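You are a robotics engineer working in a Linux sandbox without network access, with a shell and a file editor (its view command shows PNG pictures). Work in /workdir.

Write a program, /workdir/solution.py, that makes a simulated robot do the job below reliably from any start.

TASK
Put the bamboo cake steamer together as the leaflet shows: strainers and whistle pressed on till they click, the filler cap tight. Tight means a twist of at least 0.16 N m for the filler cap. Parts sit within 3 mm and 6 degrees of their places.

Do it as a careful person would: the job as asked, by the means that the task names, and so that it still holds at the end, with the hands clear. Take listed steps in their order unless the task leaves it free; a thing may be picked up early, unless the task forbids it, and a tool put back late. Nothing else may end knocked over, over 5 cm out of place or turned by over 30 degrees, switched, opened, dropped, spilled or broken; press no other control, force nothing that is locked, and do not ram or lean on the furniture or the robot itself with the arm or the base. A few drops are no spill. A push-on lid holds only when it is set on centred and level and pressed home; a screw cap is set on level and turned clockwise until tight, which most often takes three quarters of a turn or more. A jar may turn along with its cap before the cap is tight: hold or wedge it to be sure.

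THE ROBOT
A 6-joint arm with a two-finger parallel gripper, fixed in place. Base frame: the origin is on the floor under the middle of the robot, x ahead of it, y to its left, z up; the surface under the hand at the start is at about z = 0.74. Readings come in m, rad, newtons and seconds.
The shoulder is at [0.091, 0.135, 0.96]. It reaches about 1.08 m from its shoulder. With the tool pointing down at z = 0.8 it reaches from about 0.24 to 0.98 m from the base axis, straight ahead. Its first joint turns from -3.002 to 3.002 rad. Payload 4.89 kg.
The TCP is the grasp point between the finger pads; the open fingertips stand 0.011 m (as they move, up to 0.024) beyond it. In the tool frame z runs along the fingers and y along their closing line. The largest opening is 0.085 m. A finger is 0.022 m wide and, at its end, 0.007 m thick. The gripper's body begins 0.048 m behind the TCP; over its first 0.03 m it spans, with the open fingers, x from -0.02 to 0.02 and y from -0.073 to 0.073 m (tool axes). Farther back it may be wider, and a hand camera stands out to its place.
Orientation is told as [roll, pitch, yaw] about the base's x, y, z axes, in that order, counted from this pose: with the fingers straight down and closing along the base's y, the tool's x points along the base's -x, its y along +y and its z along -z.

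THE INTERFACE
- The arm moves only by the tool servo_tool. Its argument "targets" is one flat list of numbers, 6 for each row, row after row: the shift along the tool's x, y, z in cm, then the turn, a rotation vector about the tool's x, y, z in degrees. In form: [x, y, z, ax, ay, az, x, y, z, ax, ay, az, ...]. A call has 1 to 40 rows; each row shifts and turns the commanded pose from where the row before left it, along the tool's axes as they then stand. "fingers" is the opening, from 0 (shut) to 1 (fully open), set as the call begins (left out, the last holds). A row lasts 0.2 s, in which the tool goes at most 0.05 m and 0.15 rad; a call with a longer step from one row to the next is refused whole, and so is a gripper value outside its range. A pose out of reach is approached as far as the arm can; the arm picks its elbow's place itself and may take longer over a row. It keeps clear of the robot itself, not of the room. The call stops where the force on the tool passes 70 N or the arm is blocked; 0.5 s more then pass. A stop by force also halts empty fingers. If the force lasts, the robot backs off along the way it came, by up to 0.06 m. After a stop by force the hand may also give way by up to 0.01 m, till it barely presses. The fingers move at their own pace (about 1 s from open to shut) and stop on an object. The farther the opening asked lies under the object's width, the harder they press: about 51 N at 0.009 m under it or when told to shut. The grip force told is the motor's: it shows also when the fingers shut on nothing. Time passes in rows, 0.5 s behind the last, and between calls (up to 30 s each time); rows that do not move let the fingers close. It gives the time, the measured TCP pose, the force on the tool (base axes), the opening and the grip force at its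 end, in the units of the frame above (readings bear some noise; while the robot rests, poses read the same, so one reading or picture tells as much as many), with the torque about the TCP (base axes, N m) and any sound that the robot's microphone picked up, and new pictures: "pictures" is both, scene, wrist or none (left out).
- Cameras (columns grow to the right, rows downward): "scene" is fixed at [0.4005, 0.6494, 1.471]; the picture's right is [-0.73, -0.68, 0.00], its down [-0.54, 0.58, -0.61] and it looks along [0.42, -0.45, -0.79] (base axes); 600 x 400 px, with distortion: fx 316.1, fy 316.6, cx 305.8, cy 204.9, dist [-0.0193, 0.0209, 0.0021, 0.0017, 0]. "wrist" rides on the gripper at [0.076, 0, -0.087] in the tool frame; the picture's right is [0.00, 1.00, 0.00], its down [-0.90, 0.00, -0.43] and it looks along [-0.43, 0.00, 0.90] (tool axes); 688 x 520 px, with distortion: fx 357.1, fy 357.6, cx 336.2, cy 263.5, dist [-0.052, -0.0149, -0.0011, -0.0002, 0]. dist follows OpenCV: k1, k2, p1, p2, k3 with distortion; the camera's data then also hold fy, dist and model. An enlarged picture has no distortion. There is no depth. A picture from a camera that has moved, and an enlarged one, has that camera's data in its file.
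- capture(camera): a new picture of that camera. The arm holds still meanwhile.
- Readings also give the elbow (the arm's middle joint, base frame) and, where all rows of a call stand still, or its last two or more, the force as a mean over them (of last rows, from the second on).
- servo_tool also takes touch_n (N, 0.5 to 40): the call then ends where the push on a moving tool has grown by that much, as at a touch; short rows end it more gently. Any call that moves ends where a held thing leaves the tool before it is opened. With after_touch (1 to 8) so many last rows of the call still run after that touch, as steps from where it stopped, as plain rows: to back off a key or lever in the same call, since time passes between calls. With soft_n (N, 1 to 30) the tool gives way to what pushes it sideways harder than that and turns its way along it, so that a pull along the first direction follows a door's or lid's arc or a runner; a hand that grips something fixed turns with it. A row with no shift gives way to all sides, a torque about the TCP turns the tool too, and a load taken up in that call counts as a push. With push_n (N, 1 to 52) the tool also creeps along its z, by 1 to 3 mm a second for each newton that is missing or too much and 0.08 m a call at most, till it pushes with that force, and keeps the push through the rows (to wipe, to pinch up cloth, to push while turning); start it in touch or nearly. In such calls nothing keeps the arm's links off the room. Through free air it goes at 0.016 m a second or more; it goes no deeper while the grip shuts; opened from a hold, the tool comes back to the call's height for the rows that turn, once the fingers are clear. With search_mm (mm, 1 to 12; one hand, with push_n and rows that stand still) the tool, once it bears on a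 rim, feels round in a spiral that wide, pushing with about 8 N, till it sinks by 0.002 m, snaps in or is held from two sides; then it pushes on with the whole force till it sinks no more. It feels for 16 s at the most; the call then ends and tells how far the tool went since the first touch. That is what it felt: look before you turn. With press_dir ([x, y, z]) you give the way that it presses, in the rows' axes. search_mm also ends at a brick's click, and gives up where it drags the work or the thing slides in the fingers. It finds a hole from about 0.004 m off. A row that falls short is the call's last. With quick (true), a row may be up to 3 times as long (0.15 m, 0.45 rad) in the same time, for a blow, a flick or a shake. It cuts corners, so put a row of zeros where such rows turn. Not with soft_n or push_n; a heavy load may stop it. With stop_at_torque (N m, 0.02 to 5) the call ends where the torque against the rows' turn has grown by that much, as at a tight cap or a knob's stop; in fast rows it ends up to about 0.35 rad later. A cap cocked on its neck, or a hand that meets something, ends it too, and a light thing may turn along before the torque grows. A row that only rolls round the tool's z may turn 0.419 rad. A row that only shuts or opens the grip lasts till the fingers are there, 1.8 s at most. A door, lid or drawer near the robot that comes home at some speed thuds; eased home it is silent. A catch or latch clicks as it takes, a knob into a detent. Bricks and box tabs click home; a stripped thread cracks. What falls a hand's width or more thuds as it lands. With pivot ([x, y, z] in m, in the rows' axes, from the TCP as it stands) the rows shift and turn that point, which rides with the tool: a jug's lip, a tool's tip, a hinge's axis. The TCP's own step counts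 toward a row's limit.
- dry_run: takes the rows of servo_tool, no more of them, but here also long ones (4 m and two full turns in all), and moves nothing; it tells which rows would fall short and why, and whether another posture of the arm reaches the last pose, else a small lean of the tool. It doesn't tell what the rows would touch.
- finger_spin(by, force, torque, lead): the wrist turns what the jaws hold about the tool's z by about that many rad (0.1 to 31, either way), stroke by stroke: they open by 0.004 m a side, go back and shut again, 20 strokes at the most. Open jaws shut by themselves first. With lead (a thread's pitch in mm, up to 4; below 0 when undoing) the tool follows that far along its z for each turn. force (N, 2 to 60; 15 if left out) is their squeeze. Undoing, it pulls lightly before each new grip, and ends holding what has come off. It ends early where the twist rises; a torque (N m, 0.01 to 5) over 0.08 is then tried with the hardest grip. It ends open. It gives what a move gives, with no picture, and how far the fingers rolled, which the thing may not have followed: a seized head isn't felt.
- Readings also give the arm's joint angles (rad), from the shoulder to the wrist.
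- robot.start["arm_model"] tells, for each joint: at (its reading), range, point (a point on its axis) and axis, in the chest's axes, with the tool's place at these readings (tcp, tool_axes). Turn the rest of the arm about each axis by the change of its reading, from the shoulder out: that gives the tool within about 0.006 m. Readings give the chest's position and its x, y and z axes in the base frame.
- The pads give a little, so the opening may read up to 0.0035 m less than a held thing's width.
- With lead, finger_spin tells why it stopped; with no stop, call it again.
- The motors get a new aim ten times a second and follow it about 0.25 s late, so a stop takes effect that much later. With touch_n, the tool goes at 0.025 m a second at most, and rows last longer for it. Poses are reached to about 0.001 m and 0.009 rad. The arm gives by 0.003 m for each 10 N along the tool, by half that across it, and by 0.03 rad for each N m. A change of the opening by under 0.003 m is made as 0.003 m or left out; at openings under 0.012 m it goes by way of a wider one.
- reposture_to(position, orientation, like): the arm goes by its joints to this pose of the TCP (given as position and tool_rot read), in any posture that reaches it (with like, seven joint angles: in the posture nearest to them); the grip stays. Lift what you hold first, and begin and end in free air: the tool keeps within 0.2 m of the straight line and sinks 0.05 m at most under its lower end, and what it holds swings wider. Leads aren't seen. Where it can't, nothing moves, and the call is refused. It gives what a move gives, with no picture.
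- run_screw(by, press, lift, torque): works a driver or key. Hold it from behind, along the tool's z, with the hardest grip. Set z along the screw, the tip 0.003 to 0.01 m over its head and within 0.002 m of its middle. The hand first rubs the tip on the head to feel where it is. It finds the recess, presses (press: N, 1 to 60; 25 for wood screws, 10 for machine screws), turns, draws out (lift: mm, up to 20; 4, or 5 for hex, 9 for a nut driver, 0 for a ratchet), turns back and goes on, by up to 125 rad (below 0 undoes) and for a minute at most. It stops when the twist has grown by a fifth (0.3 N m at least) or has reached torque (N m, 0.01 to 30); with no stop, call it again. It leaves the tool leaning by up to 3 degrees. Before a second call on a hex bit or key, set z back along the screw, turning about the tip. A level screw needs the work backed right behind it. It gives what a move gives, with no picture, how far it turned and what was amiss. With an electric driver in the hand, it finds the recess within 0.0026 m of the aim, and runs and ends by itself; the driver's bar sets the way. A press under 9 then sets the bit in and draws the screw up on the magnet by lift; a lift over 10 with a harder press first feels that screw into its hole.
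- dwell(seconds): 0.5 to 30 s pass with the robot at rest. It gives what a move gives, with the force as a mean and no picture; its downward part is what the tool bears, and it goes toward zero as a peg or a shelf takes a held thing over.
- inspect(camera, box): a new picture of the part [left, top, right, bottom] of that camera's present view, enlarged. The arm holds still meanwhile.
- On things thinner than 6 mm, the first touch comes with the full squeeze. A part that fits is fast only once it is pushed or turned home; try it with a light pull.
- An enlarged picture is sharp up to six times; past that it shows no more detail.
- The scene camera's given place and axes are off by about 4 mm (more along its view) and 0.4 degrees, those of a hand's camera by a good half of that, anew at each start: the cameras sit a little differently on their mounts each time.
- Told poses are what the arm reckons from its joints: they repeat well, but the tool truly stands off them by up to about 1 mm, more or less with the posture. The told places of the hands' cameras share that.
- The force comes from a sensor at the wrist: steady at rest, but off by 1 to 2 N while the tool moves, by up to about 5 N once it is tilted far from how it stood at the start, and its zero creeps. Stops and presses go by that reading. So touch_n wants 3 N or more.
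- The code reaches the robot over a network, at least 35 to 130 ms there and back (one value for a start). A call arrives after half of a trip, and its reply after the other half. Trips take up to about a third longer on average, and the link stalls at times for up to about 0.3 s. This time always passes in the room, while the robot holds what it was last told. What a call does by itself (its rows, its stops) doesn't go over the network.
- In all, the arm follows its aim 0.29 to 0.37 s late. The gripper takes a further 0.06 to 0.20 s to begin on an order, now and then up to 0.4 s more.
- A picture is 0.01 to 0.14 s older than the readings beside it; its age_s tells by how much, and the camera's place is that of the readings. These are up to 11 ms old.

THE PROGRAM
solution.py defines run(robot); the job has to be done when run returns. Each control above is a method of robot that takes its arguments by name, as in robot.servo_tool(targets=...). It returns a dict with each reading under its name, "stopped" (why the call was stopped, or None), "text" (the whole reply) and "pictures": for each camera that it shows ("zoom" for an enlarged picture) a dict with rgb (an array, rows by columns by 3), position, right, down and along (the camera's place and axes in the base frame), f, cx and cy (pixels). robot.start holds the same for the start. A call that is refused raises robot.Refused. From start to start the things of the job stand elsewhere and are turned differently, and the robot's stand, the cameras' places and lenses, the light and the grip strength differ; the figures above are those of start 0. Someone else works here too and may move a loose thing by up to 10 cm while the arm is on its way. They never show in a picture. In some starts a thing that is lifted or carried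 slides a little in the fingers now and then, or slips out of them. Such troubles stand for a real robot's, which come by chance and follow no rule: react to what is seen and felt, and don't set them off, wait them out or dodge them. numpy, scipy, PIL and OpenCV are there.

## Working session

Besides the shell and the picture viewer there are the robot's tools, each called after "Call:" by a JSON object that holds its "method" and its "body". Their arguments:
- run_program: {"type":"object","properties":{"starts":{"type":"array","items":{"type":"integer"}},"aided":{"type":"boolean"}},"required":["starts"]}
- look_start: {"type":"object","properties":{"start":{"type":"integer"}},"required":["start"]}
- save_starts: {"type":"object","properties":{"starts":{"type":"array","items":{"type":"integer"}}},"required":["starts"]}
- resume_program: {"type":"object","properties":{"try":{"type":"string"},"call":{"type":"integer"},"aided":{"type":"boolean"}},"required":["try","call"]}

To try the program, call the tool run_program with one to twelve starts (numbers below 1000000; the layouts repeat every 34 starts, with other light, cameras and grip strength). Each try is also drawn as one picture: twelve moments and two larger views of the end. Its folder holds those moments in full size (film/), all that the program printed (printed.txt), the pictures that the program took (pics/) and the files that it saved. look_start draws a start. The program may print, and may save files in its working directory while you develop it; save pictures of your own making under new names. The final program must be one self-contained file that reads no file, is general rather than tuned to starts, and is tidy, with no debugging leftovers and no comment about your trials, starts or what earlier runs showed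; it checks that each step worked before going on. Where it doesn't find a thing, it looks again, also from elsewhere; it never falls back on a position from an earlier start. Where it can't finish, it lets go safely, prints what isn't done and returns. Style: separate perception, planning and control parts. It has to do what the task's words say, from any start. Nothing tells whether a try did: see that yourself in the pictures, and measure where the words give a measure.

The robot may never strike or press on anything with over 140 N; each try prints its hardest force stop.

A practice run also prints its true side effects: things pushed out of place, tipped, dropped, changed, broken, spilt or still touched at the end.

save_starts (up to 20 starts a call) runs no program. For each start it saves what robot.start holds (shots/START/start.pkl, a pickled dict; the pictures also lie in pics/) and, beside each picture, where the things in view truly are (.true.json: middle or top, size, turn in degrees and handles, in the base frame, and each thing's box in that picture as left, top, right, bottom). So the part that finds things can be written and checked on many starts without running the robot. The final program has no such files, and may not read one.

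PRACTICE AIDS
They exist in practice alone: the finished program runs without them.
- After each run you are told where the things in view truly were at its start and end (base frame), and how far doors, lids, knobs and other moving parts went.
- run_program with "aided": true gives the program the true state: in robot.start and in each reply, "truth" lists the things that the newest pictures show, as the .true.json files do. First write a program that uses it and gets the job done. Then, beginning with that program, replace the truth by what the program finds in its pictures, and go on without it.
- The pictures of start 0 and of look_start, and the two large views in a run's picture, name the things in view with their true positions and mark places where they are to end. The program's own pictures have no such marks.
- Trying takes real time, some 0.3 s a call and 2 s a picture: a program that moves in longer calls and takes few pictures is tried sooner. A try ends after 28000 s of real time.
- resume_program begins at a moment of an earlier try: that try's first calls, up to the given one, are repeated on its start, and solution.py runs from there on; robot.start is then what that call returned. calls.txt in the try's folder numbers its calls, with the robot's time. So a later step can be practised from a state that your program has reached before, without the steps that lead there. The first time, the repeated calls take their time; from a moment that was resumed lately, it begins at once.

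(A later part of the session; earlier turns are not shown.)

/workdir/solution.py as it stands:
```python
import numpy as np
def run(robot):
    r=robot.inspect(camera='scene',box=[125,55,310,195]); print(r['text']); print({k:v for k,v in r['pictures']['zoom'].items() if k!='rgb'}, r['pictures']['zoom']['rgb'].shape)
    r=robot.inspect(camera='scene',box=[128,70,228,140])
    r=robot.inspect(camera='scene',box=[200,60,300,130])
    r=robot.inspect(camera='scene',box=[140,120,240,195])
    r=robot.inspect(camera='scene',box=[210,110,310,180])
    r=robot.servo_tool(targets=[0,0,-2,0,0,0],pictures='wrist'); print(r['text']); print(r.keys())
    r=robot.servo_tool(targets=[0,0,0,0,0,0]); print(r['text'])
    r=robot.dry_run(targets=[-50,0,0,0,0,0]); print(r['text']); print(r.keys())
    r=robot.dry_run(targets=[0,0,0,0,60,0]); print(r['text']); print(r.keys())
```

```bash
cd /workdir; ls -R runs/003_start7; cat runs/003_start7/calls.txt; cat runs/003_start7/printed.txt | head; python3 -c "
import cv2,glob,numpy as np
f=sorted(glob.glob('runs/003_start7/pics/*zoom*.png'));print(f)
ims=[cv2.resize(cv2.imread(x),(900,620),interpolation=cv2.INTER_CUBIC) for x in f]
cv2.imwrite('work/a.png',np.vstack([np.hstack(ims[1:3]),np.hstack(ims[3:5])]))
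"
```

```text
runs/003_start7:
calls.txt
film
film.png
pics
printed.txt
solution.py

runs/003_start7/film:
00_0s.png
01_0s.png
02_0s.png
03_0s.png
04_0s.png
05_0s.png
06_2s.png
07_2s.png
08_2s.png
09_2s.png
10_2s.png
11_2s.png

runs/003_start7/pics:
000_scene.json
000_scene.png
000_wrist.json
000_wrist.png
001_zoom.json
001_zoom.png
002_zoom.json
002_zoom.png
003_zoom.json
003_zoom.png
004_zoom.json
004_zoom.png
005_zoom.json
005_zoom.png
006_wrist.json
006_wrist.png
1 0.1 s inspect
2 0.1 s inspect
3 0.2 s inspect
4 0.2 s inspect
5 0.3 s inspect
6 1.2 s servo_tool
7 2.1 s servo_tool
8 2.2 s dry_run
9 2.2 s dry_run
2.80 times; it has an f, cx and cy of its own
{'position': array([0.2208, 0.4996, 1.3111]), 'right': array([-0.3776, -0.926 ,  0.    ]), 'down': array([-0.6258,  0.2552, -0.7371]), 'along': array([ 0.6825, -0.2783, -0.6758]), 'f': 877.5, 'cx': 549.6, 'cy': 423.3, 'age_s': 0.075} (396, 600, 3)
t: 1.2
position: [0.5622, 0.2719, 1.0852]
tool_rot: [0.0, 0.0, -0.002]
contact_force: [0.3, 0.2, -0.7]
moment: [-0.04, 0.09, 0.0]
finger_gap: 0.0851
gripper_force: 0.0
joint angles: [0.26, 0.157, 0.0, 1.548, 1.707, 1.571, 0.262]
['runs/003_start7/pics/001_zoom.png', 'runs/003_start7/pics/002_zoom.png', 'runs/003_start7/pics/003_zoom.png', 'runs/003_start7/pics/004_zoom.png', 'runs/003_start7/pics/005_zoom.png']
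```

View /workdir/work/a.png

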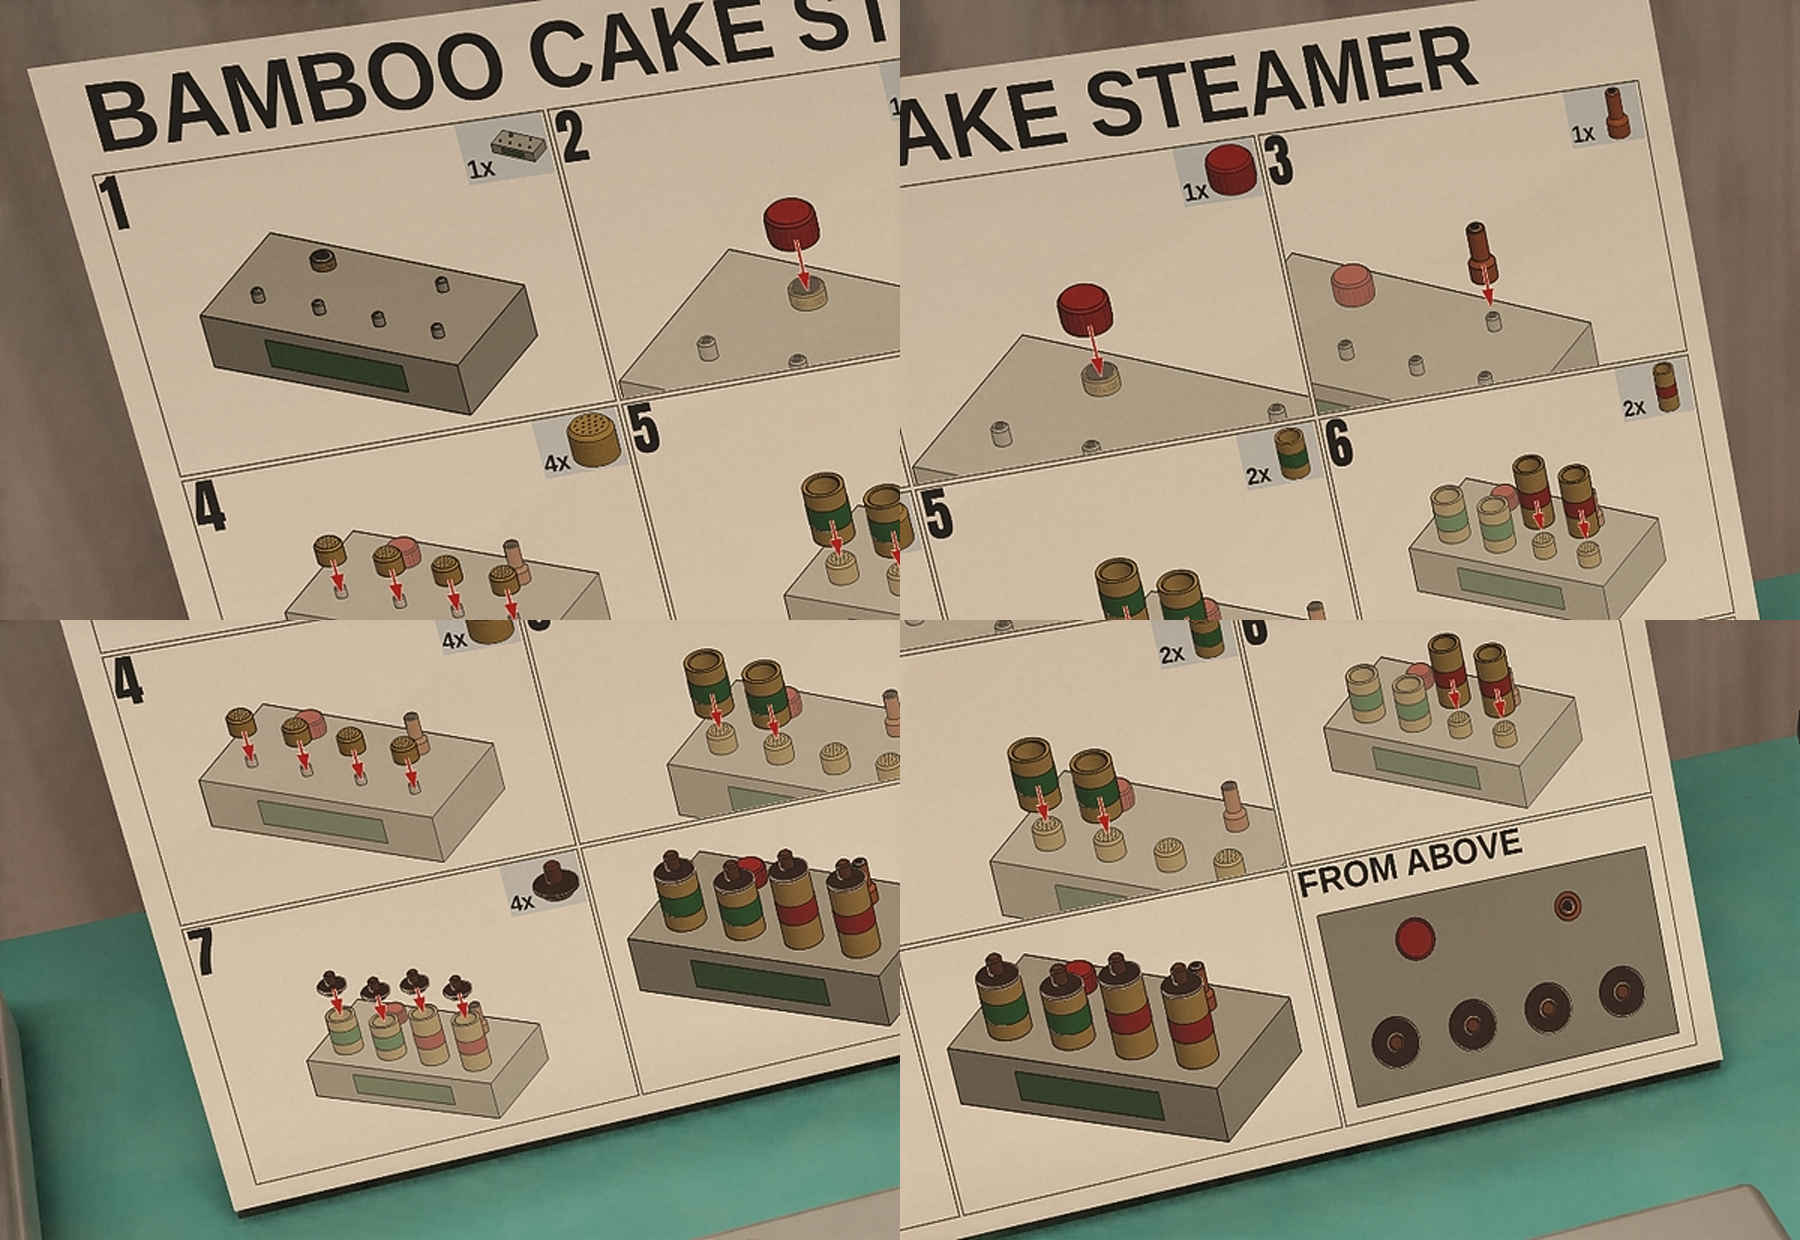

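View /workdir/work/scene_m9.png

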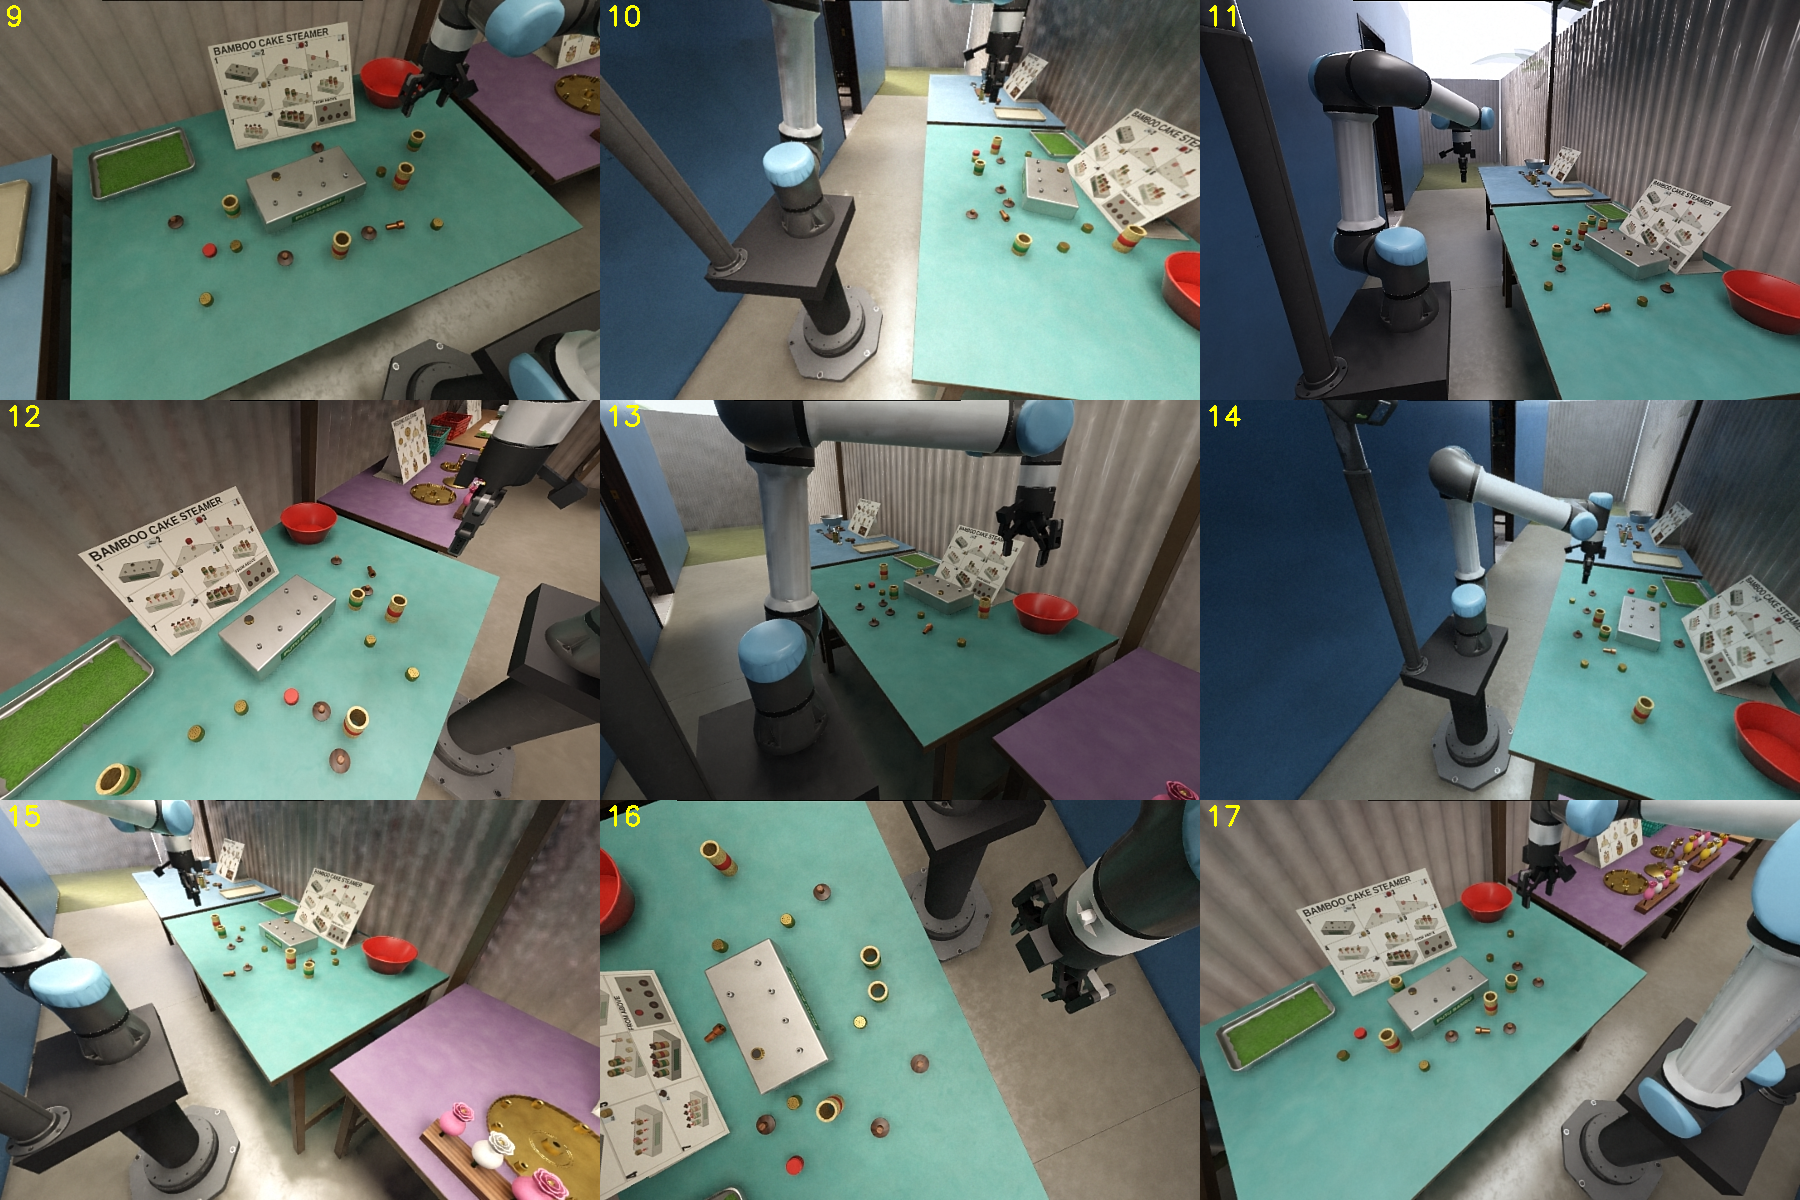

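View /workdir/work/scene_m18.png

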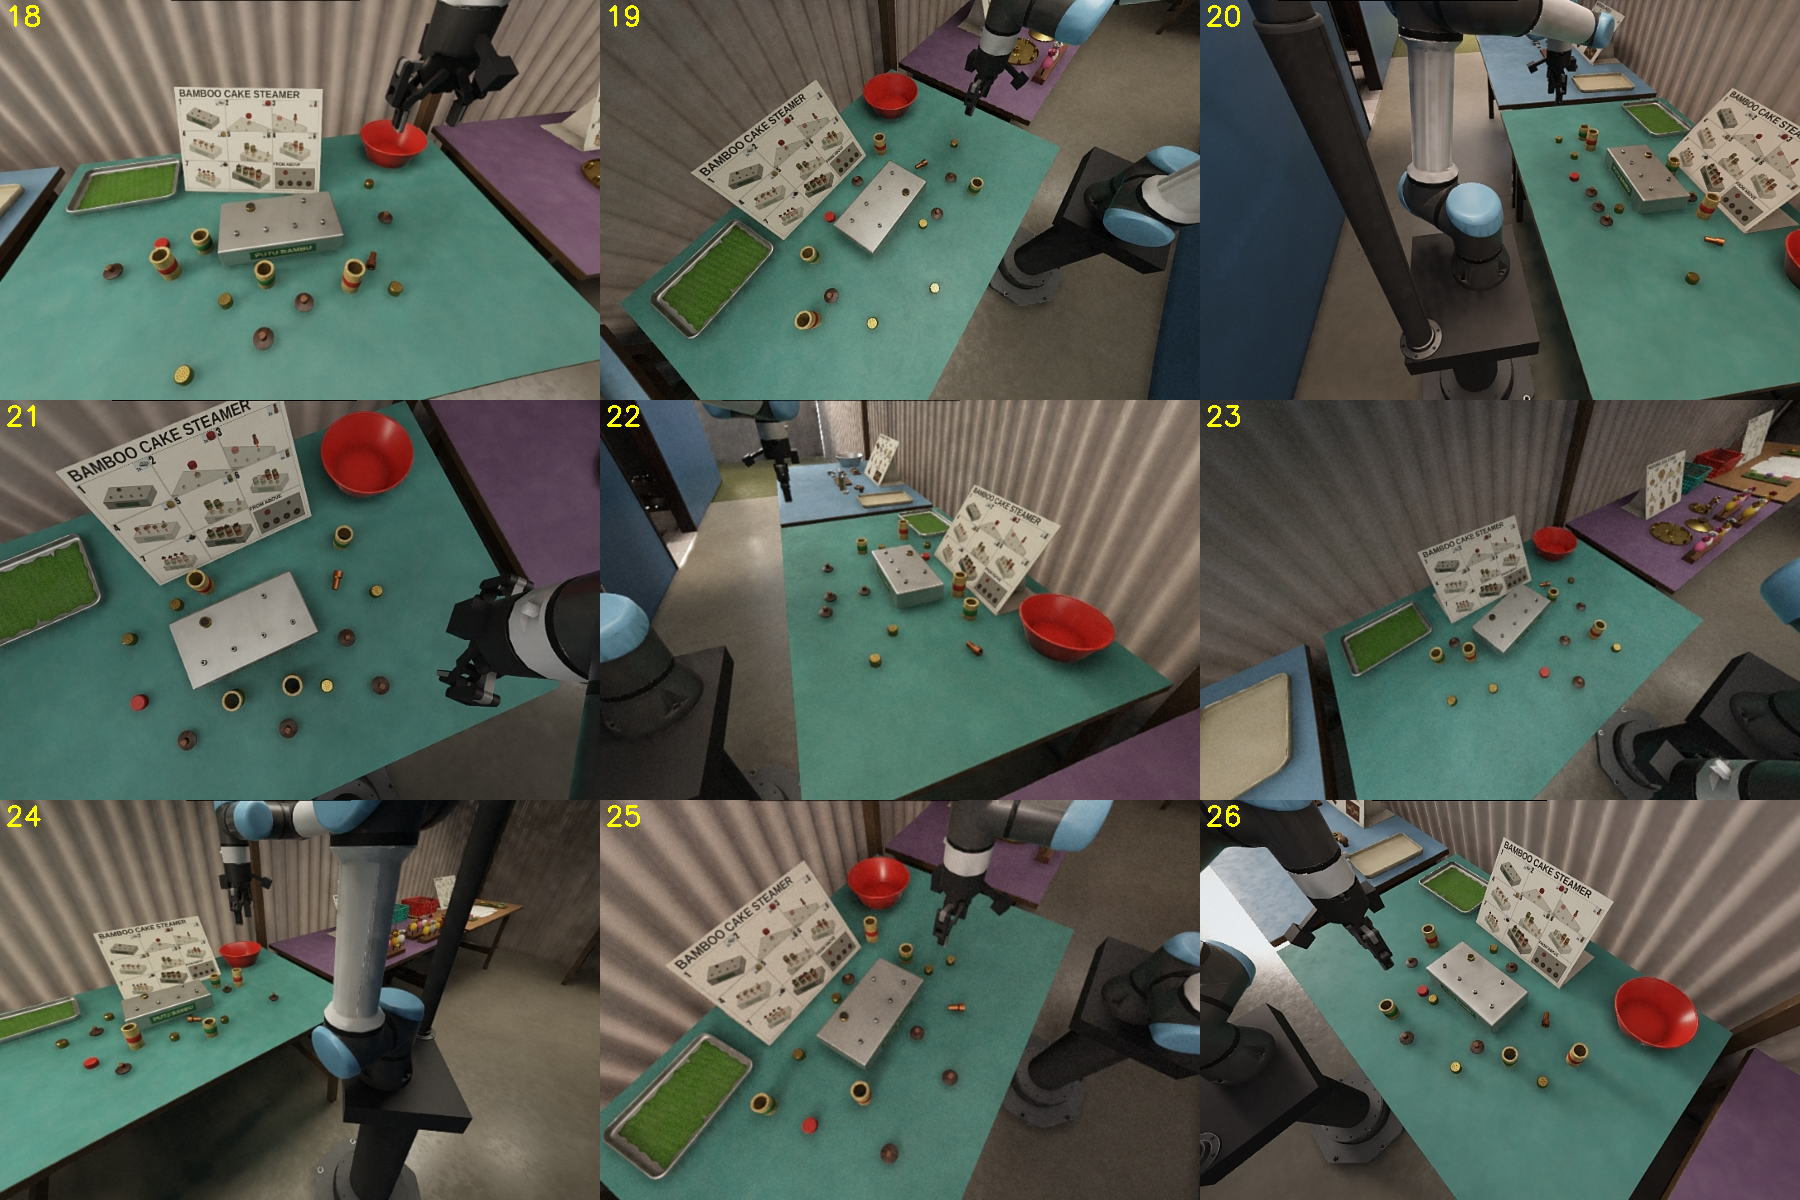

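View /workdir/work/scene_m27.png

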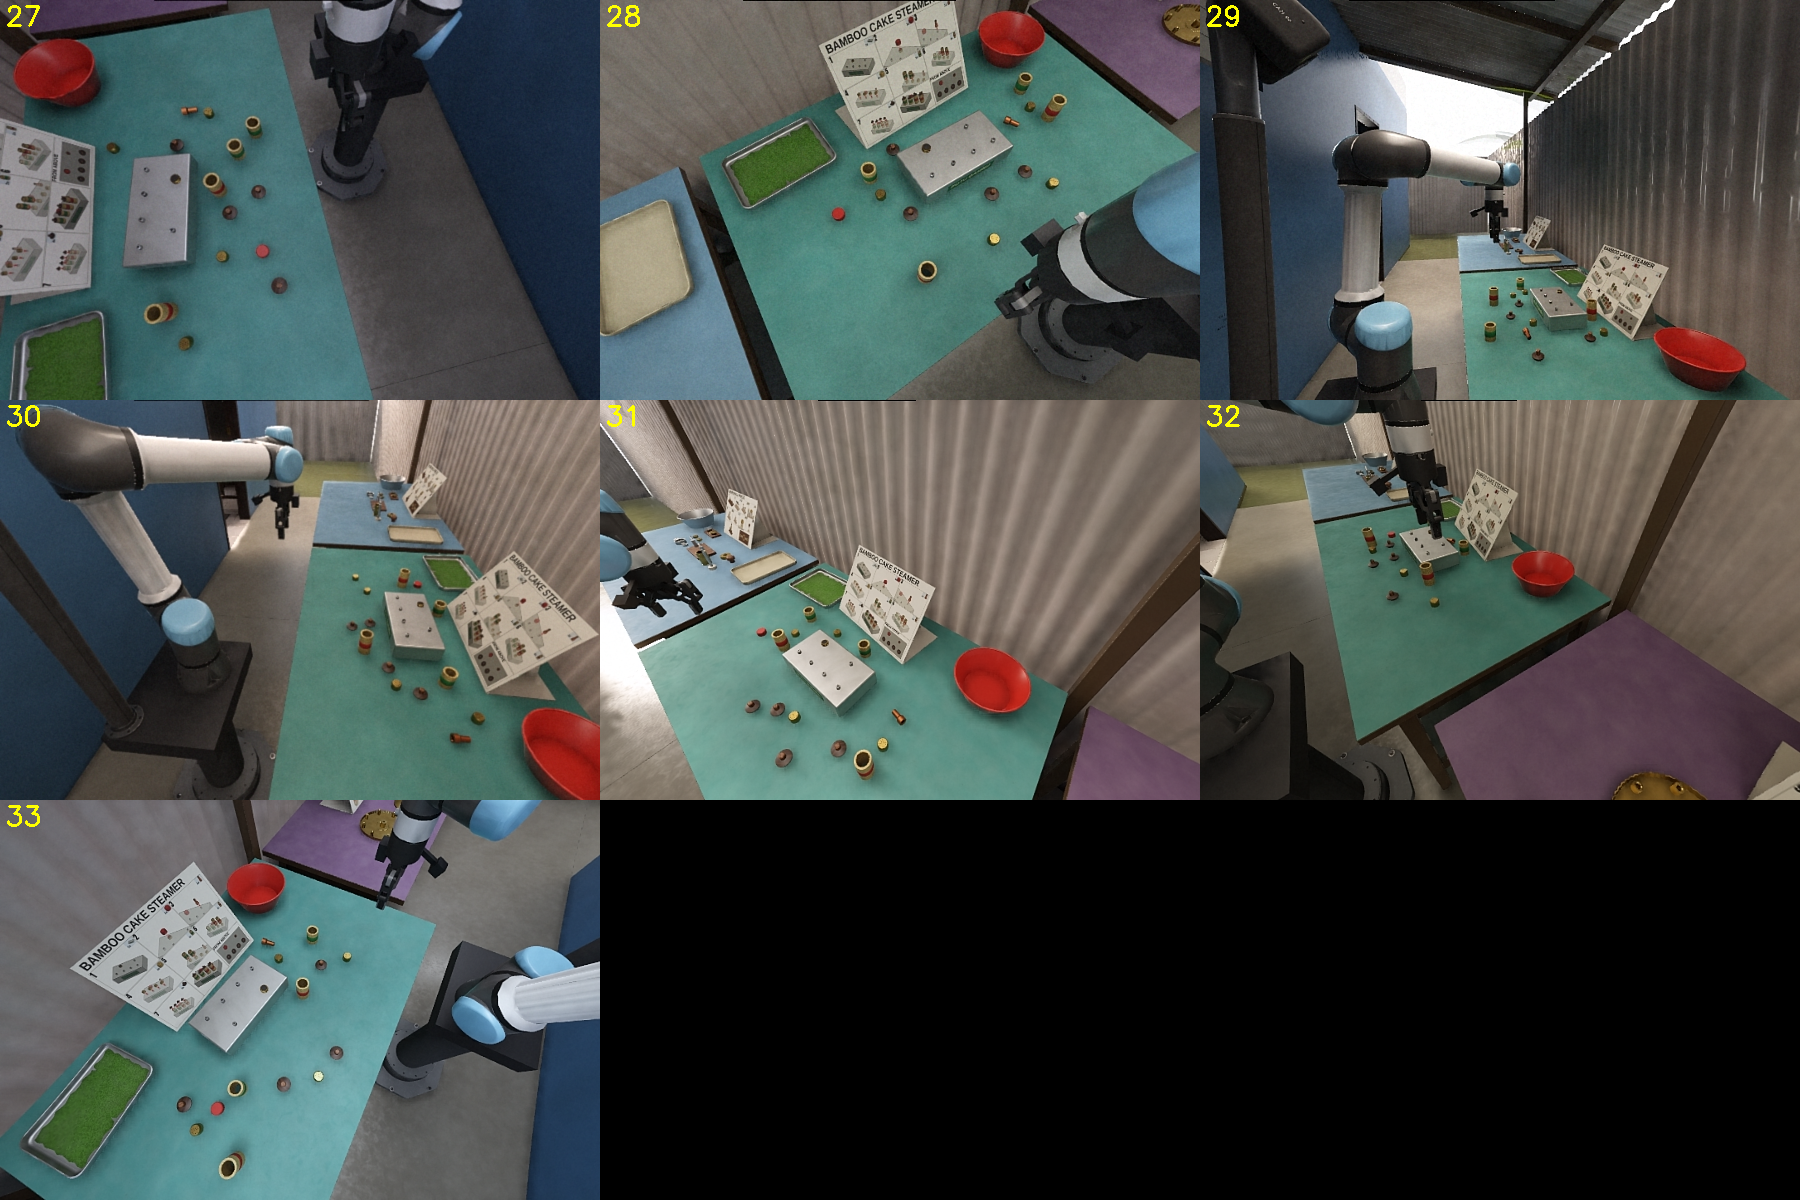

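```bash
cd /workdir; cat > work/base.py <<'E'
import numpy as np, cv2, pickle, time
from scipy.spatial.transform import Rotation as Rot
np.set_printoptions(precision=4,suppress=True,linewidth=160)
R0=np.diag([-1.,1.,-1.])
def rot_of(rpy): return Rot.from_euler('xyz',rpy).as_matrix()@R0
def tool_R(yaw,pitch=0.):
    # pitch>0: fingers lean forward (away from the camera side)
    return Rot.from_euler('z',yaw).as_matrix()@Rot.from_euler('y',-pitch).as_matrix()@R0
class Arm:
    def __init__(s,robot):
        s.robot=robot; s.log=[]; s.take(robot.start,'start')
    def take(s,r,tag=''):
        s.r=r
        if 'position' in r:
            s.p=np.array(r['position']); s.R=rot_of(r['tool_rot'])
        if r.get('truth'): s.truth=r['truth']
        return r
    def rows(s,p,R,step=0.04,astep=0.12,p0=None,Ra=None):
        p0=s.p if p0 is None else p0; Ra=s.R if Ra is None else Ra
        rv=Rot.from_matrix(Ra.T@R).as_rotvec()
        n=max(1,int(np.ceil(max(np.linalg.norm(p-p0)/step,np.linalg.norm(rv)/astep))))
        out=[]
        for i in range(n):
            Ri=Ra@Rot.from_rotvec(rv*i/n).as_matrix()
            out.append(list(Ri.T@(p-p0)/n*100)+list(np.degrees(rv/n)))
        return out
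    def servo(s,rows,**k):
        r=s.take(s.robot.servo_tool(targets=[float(x) for row in rows for x in row],**k))
        return r
    def go(s,p,R=None,step=0.04,astep=0.12,still=0,**k):
        R=s.R if R is None else R
        p=np.array(p,float)
        rows=s.rows(p,R,step,astep)+[[0]*6]*still
        while len(rows)>40:
            s.servo(rows[:40]); rows=rows[40:]
        r=s.servo(rows,**k)
        print('go',p,'err mm',(s.p-p)*1000,'deg',np.degrees(Rot.from_matrix(s.R@R.T).as_rotvec()),'F',r['contact_force'],'gap',r['finger_gap'],r['stopped'])
        return r
    def say(s,tag):
        r=s.r
        print('##',tag,'|',' ; '.join(l for l in r['text'].split('\n') if not l.startswith(('chest','elbow','joints allow','joint angles'))))
    def things(s,name): return [t for t in s.truth if t['name']==name]
def zoom(robot,pic,P,half,cam='wrist'):
    d=np.array(P)-pic['position']; z=d@pic['along']
    u=pic['cx']+pic['f']*(d@pic['right'])/z; v=pic['cy']+pic['f']*(d@pic['down'])/z
    h=half*pic['f']/z
    H,W=pic['rgb'].shape[:2]
    w=h*W/H
    box=[max(0,u-w),max(0,v-h),min(W,u+w),min(H,v+h)]
    return robot.inspect(camera=cam,box=[int(x) for x in box])
E
cat > work/e1.py <<'E'
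def run(robot):
    a=Arm(robot)
    T=robot.start['truth']; print(type(T),T[:2] if isinstance(T,list) else T.keys())
    def th(n): return [t for t in T if t['name']==n]
    def look(P,yaw,pitch,dist,half):
        R=tool_R(yaw,pitch)
        # put P on the ray a bit above the image centre
        cam=np.array([0.076,0,-0.087]); al=np.array([-0.43,0,0.9]); dn=np.array([-0.9,0,-0.43])
        ray=al-0.15*dn; ray/=np.linalg.norm(ray)
        p=np.array(P)-R@(cam+ray*dist)
        a.go([a.p[0],a.p[1],max(a.p[2],0.97)]); a.go([p[0],p[1],max(p[2],0.97)],R)
        r=a.go(p,R,pictures='wrist',still=1)
        z=zoom(robot,r['pictures']['wrist'],P,half)
        return z
    # the hand as the scene camera sees it
    r=a.go([0.5,0.4,1.0],tool_R(0),pictures='scene')
    zoom(robot,r['pictures']['scene'],a.p+[0,0,0.11],0.16,'scene')
    r=a.go([0.55,0.37,0.95],tool_R(np.radians(-22+90)),pictures='scene')
    zoom(robot,r['pictures']['scene'],a.p+[0,0,0.11],0.16,'scene')
    for n,i in (('brass strainer',1),('tube lid',2),('short bamboo tube',1),('steam whistle',0),('filler cap',0),('tall bamboo tube',1)):
        P=th(n)[i]['centre']
        look(P,0,-0.3,0.22,0.05 if 'bamboo' in n else 0.03)
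        if n in('tube lid','brass strainer'): look(P,0,0.6,0.28,0.03)
    look([0.763,0.39,0.807],0,-0.3,0.36,0.1)
    look([0.803,0.47,0.81],0,0.4,0.25,0.03)
    look([0.723,0.43,0.81],0,0.4,0.25,0.03)
E
cat work/base.py work/e1.py > solution.py
```

```text
(no output)
```

Call:
{"method": "run_program", "body": {"starts": [7], "aided": true}}

```text
start 7: the program ran to its end; ended at 56 s after 48 calls; force stops 0; side effects: none; picture: runs/004_start7/film.png
truly, at the start (base frame, m): putu boiler middle [0.763, 0.39, 0.779], turned -90.0 degrees; short bamboo tube middle [0.83, 0.619, 0.768], turned -64.0 degrees; tube lid middle [0.554, 0.631, 0.755], turned -108.0 degrees; short bamboo tube middle [0.615, 0.267, 0.768], turned 8.0 degrees; tube lid middle [0.557, 0.531, 0.755], turned -164.0 degrees; tall bamboo tube middle [0.671, 0.766, 0.78], turned -178.0 degrees; tube lid middle [0.572, 0.412, 0.755], turned -122.0 degrees; tall bamboo tube middle [0.712, 0.112, 0.78], turned -99.0 degrees; tube lid middle [0.654, 0.036, 0.755], turned -146.0 degrees; brass strainer middle [0.683, 0.674, 0.75], turned -165.0 degrees; brass strainer middle [0.448, 0.201, 0.75], turned -12.0 degrees; brass strainer middle [0.637, 0.456, 0.75], turned -128.0 degrees; brass strainer middle [0.823, 0.124, 0.75], turned 15.0 degrees; filler cap middle [0.716, 0.613, 0.749], turned 129.0 degrees; steam whistle middle [0.648, 0.368, 0.751], turned 45.0 degrees
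truly, at the end (base frame, m): putu boiler middle [0.763, 0.39, 0.779], turned -90.0 degrees; short bamboo tube middle [0.83, 0.619, 0.768], turned -64.0 degrees; tube lid middle [0.554, 0.631, 0.755], turned -108.0 degrees; short bamboo tube middle [0.615, 0.267, 0.768], turned 8.0 degrees; tube lid middle [0.557, 0.531, 0.755], turned -164.0 degrees; tall bamboo tube middle [0.671, 0.766, 0.78], turned -178.0 degrees; tube lid middle [0.572, 0.412, 0.755], turned -122.0 degrees; tall bamboo tube middle [0.712, 0.112, 0.78], turned -99.0 degrees; tube lid middle [0.654, 0.036, 0.755], turned -146.0 degrees; brass strainer middle [0.683, 0.674, 0.75], turned -165.0 degrees; brass strainer middle [0.448, 0.201, 0.75], turned -12.0 degrees; brass strainer middle [0.637, 0.456, 0.75], turned -128.0 degrees; brass strainer middle [0.823, 0.124, 0.75], turned 15.0 degrees; filler cap middle [0.716, 0.613, 0.749], turned 129.0 degrees; steam whistle middle [0.648, 0.368, 0.751], turned 45.0 degrees; steamer leaflet middle [1.081, 0.404, 0.873], turned -91.0 degrees
 0.97  ] err mm [0.2 0.2 0.4] deg [0. 0. 0.] F [0.1, 2.9, 1.8] gap 0.0851 None
go [0.6626 0.267  0.97  ] err mm [-0.6944 -0.6    -0.3   ] deg [ 0.2193  0.1138 -0.469 ] F [-0.2, -1.2, -1.0] gap 0.0851 None
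go [0.6626 0.267  0.8824] err mm [-0.0944 -0.6     0.1749] deg [-0.1095 -0.1719  0.0337] F [0.0, -1.4, -0.5] gap 0.0851 None
go [0.6625 0.2664 0.97  ] err mm [0.3 0.1 0.3] deg [-0.     -0.1146 -0.    ] F [-0.3, -1.2, -1.9] gap 0.0851 None
go [0.6956 0.368  0.97  ] err mm [-0.3944  1.     -1.4   ] deg [-0.1094  0.3438  0.0342] F [-0.3, -1.8, -1.2] gap 0.0851 None
go [0.6956 0.368  0.8654] err mm [ 0.3056 -1.      1.1749] deg [ 0.0001 -0.1146  0.1146] F [0.0, -1.7, -0.5] gap 0.0851 None
go [0.6959 0.367  0.97  ] err mm [-0.1  0.2 -0.5] deg [ 0.0002 -0.1146 -0.    ] F [-0.1, -1.2, -1.7] gap 0.0851 None
go [0.7636 0.613  0.97  ] err mm [ -37.7944 -134.6      -1.5   ] deg [ 0.0002 -0.2292  0.1146] F [-0.1, -1.8, -0.8] gap 0.0851 None
go [0.7636 0.613  0.8634] err mm [ -37.9944 -131.      101.4749] deg [ 0.     -0.2292  0.    ] F [0.1, -1.8, -1.0] gap 0.0851 None
go [0.7256 0.482  0.97  ] err mm [-0.4 -0.3  0.1] deg [ 0.2195 -0.1717  0.0481] F [-0.4, -1.5, -1.7] gap 0.0851 None
go [0.7596 0.112  0.97  ] err mm [ 0.9056 -0.6     0.6   ] deg [-0.1095 -0.      0.0339] F [0.0, -1.0, -0.8] gap 0.0851 None
go [0.7596 0.112  0.8944] err mm [-0.3944  0.6    -0.0251] deg [-0.2189  0.      0.0677] F [-0.2, -1.7, -0.7] gap 0.0851 None
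go [0.7592 0.1126 0.97  ] err mm [-0.1 -0.3 -0.3] deg [ 0.2188  0.1719 -0.0681] F [-0.2, -1.6, -1.6] gap 0.0851 None
go [0.811  0.39   1.0614] err mm [-18.8393 -98.6    -32.9244] deg [ 0.2745 -0.2859  0.1452] F [0.0, -1.5, -1.4] gap 0.0851 None
go [0.811  0.39   1.0614] err mm [-19.1393 -96.5    -32.8244] deg [ 0.2742 -0.2862  0.0306] F [0.4, -1.5, -1.1] gap 0.0851 None
go [0.7919 0.2935 1.0286] err mm [-0.1 -0.1  0.2] deg [0. 0. 0.] F [0.3, -1.6, -1.2] gap 0.0851 None
go [0.7464 0.47   0.97  ] err mm [ 0.966 -0.8    0.2  ] deg [-0.2639  0.0003 -0.2262] F [0.3, 1.7, 1.2] gap 0.0851 None
go [0.7464 0.47   0.9512] err mm [-0.334   0.     -0.8848] deg [ 0.1056 -0.0571  0.2739] F [-0.1, 1.9, 1.9] gap 0.0851 None
go [0.7461 0.47   0.97  ] err mm [0.3 0.  0.2] deg [0. 0. 0.] F [0.9, 2.0, 1.0] gap 0.0851 None
go [0.6664 0.43   0.97  ] err mm [-0.434  0.8    0.7  ] deg [ 0.2113 -0.1715  0.3187] F [0.8, 2.3, 1.2] gap 0.0851 None
go [0.6664 0.43   0.9512] err mm [ 0.266  -0.5    -0.5848] deg [-0.3695  0.115  -0.2704] F [0.4, 1.7, 1.8] gap 0.0851 None
```

```bash
cd /workdir; cat > work/m.py <<'E'
import sys,glob,cv2,numpy as np
# usage: m.py out cols width files...
out,cols,w=sys.argv[1],int(sys.argv[2]),int(sys.argv[3]); fs=sys.argv[4:]
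h=int(w*0.756)
ims=[]
for f in fs:
    im=cv2.imread(f); s=min(w/im.shape[1],h/im.shape[0]); im=cv2.resize(im,None,fx=s,fy=s,interpolation=cv2.INTER_AREA if s<1 else cv2.INTER_CUBIC)
    c=np.zeros((h,w,3),np.uint8); c[:im.shape[0],:im.shape[1]]=im[:h,:w]
    cv2.putText(c,f.split('/')[-1][:-4],(4,16),0,0.55,(0,255,255),1); ims.append(c)
while len(ims)%cols: ims.append(np.zeros((h,w,3),np.uint8))
cv2.imwrite(out,np.vstack([np.hstack(ims[i:i+cols]) for i in range(0,len(ims),cols)]))
E
ls runs/004_start7/pics | grep png; head -30 runs/004_start7/printed.txt; python3 work/m.py work/a.png 4 500 runs/004_start7/pics/*zoom.png
```

```text
000_scene.png
000_wrist.png
001_scene.png
002_zoom.png
003_scene.png
004_zoom.png
007_wrist.png
009_zoom.png
012_wrist.png
013_zoom.png
017_wrist.png
018_zoom.png
022_wrist.png
023_zoom.png
027_wrist.png
028_zoom.png
031_wrist.png
033_zoom.png
036_wrist.png
037_zoom.png
041_wrist.png
042_zoom.png
046_wrist.png
047_zoom.png
051_wrist.png
052_zoom.png
055_wrist.png
056_zoom.png
<class 'list'> [{'name': 'putu boiler', 'centre': [0.763, 0.39, 0.779], 'size': [0.3, 0.16, 0.078], 'yaw': -90.0, 'tilt': 0, 'foot_top_z': [0.74, 0.818]}, {'name': 'short bamboo tube', 'centre': [0.83, 0.619, 0.768], 'size': [0.042, 0.042, 0.056], 'yaw': -64.0, 'tilt': 0, 'foot_top_z': [0.74, 0.796]}]
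go [0.5 0.4 1. ] err mm [0.  0.4 0.2] deg [-0.2292  0.0002 -0.1146] F [0.4, 0.0, -0.1] gap 0.0851 None
go [0.55 0.37 0.95] err mm [ 0.4 -0.6 -0.4] deg [0.2554 0.0208 0.1822] F [-0.3, 0.5, 0.2] gap 0.0851 None
go [0.5504 0.3694 0.97  ] err mm [-0.2  0.2  0.9] deg [ 0.0105 -0.1277 -0.0578] F [-0.2, -0.1, -1.1] gap 0.0851 None
go [0.4956 0.201  0.97  ] err mm [-0.0944 -0.2    -0.6   ] deg [-0.164   0.1148 -0.0636] F [0.0, -0.9, -1.3] gap 0.0851 None
go [0.4956 0.201  0.8644] err mm [-0.4944  0.1     0.4749] deg [ 0.0001 -0.1146  0.1146] F [0.0, -1.1, -0.5] gap 0.0851 None
go [0.4951 0.2011 0.97  ] err mm [0.1 0.1 0.6] deg [ 0.0001 -0.0573 -0.    ] F [-0.1, -1.2, -1.4] gap 0.0851 None
go [0.3411 0.201  0.97  ] err mm [ 0.328  0.    -0.3  ] deg [0.1895 0.2865 0.1289] F [0.3, 2.3, 2.4] gap 0.0851 None
go [0.3411 0.201  0.8959] err mm [ 0.128  -0.3     3.4445] deg [-0.0947 -0.1144 -0.294 ] F [0.5, 2.5, 3.2] gap 0.0851 None
go [0.3412 0.2007 0.97  ] err mm [-0.6  0.1  0.3] deg [0. 0. 0.] F [0.6, 3.1, 2.2] gap 0.0851 None
go [0.6196 0.412  0.97  ] err mm [-0.1944  0.7    -1.3   ] deg [0.1092 0.2293 0.0805] F [0.0, -1.3, -1.6] gap 0.0851 None
go [0.6196 0.412  0.8694] err mm [ 0.6056 -0.5     0.2749] deg [-0.1096 -0.2865  0.0336] F [0.0, -1.1, -0.3] gap 0.0851 None
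go [0.6202 0.4115 0.97  ] err mm [-0.4 -0.4  0.4] deg [-0.     -0.1146  0.    ] F [-0.3, -1.3, -1.5] gap 0.0851 None
go [0.4651 0.412  0.97  ] err mm [1.228 0.7   0.9  ] deg [-0.0002  0.1719  0.1146] F [0.9, 2.8, 2.3] gap 0.0851 None
go [0.4651 0.412  0.9009] err mm [-0.272  -0.3    -0.7555] deg [ 0.0945 -0.1146  0.0648] F [0.3, 3.3, 2.5] gap 0.0851 None
go [0.4648 0.4117 0.97  ] err mm [0.2 0.2 0.4] deg [0. 0. 0.] F [0.1, 2.9, 1.8] gap 0.0851 None
go [0.6626 0.267  0.97  ] err mm [-0.6944 -0.6    -0.3   ] deg [ 0.2193  0.1138 -0.469 ] F [-0.2, -1.2, -1.0] gap 0.0851 None
go [0.6626 0.267  0.8824] err mm [-0.0944 -0.6     0.1749] deg [-0.1095 -0.1719  0.0337] F [0.0, -1.4, -0.5] gap 0.0851 None
go [0.6625 0.2664 0.97  ] err mm [0.3 0.1 0.3] deg [-0.     -0.1146 -0.    ] F [-0.3, -1.2, -1.9] gap 0.0851 None
go [0.6956 0.368  0.97  ] err mm [-0.3944  1.     -1.4   ] deg [-0.1094  0.3438  0.0342] F [-0.3, -1.8, -1.2] gap 0.0851 None
go [0.6956 0.368  0.8654] err mm [ 0.3056 -1.      1.1749] deg [ 0.0001 -0.1146  0.1146] F [0.0, -1.7, -0.5] gap 0.0851 None
go [0.6959 0.367  0.97  ] err mm [-0.1  0.2 -0.5] deg [ 0.0002 -0.1146 -0.    ] F [-0.1, -1.2, -1.7] gap 0.0851 None
go [0.7636 0.613  0.97  ] err mm [ -37.7944 -134.6      -1.5   ] deg [ 0.0002 -0.2292  0.1146] F [-0.1, -1.8, -0.8] gap 0.0851 None
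go [0.7636 0.613  0.8634] err mm [ -37.9944 -131.      101.4749] deg [ 0.     -0.2292  0.    ] F [0.1, -1.8, -1.0] gap 0.0851 None
go [0.7256 0.482  0.97  ] err mm [-0.4 -0.3  0.1] deg [ 0.2195 -0.1717  0.0481] F [-0.4, -1.5, -1.7] gap 0.0851 None
go [0.7596 0.112  0.97  ] err mm [ 0.9056 -0.6     0.6   ] deg [-0.1095 -0.      0.0339] F [0.0, -1.0, -0.8] gap 0.0851 None
go [0.7596 0.112  0.8944] err mm [-0.3944  0.6    -0.0251] deg [-0.2189  0.      0.0677] F [-0.2, -1.7, -0.7] gap 0.0851 None
go [0.7592 0.1126 0.97  ] err mm [-0.1 -0.3 -0.3] deg [ 0.2188  0.1719 -0.0681] F [-0.2, -1.6, -1.6] gap 0.0851 None
go [0.811  0.39   1.0614] err mm [-18.8393 -98.6    -32.9244] deg [ 0.2745 -0.2859  0.1452] F [0.0, -1.5, -1.4] gap 0.0851 None
go [0.811  0.39   1.0614] err mm [-19.1393 -96.5    -32.8244] deg [ 0.2742 -0.2862  0.0306] F [0.4, -1.5, -1.1] gap 0.0851 None
```

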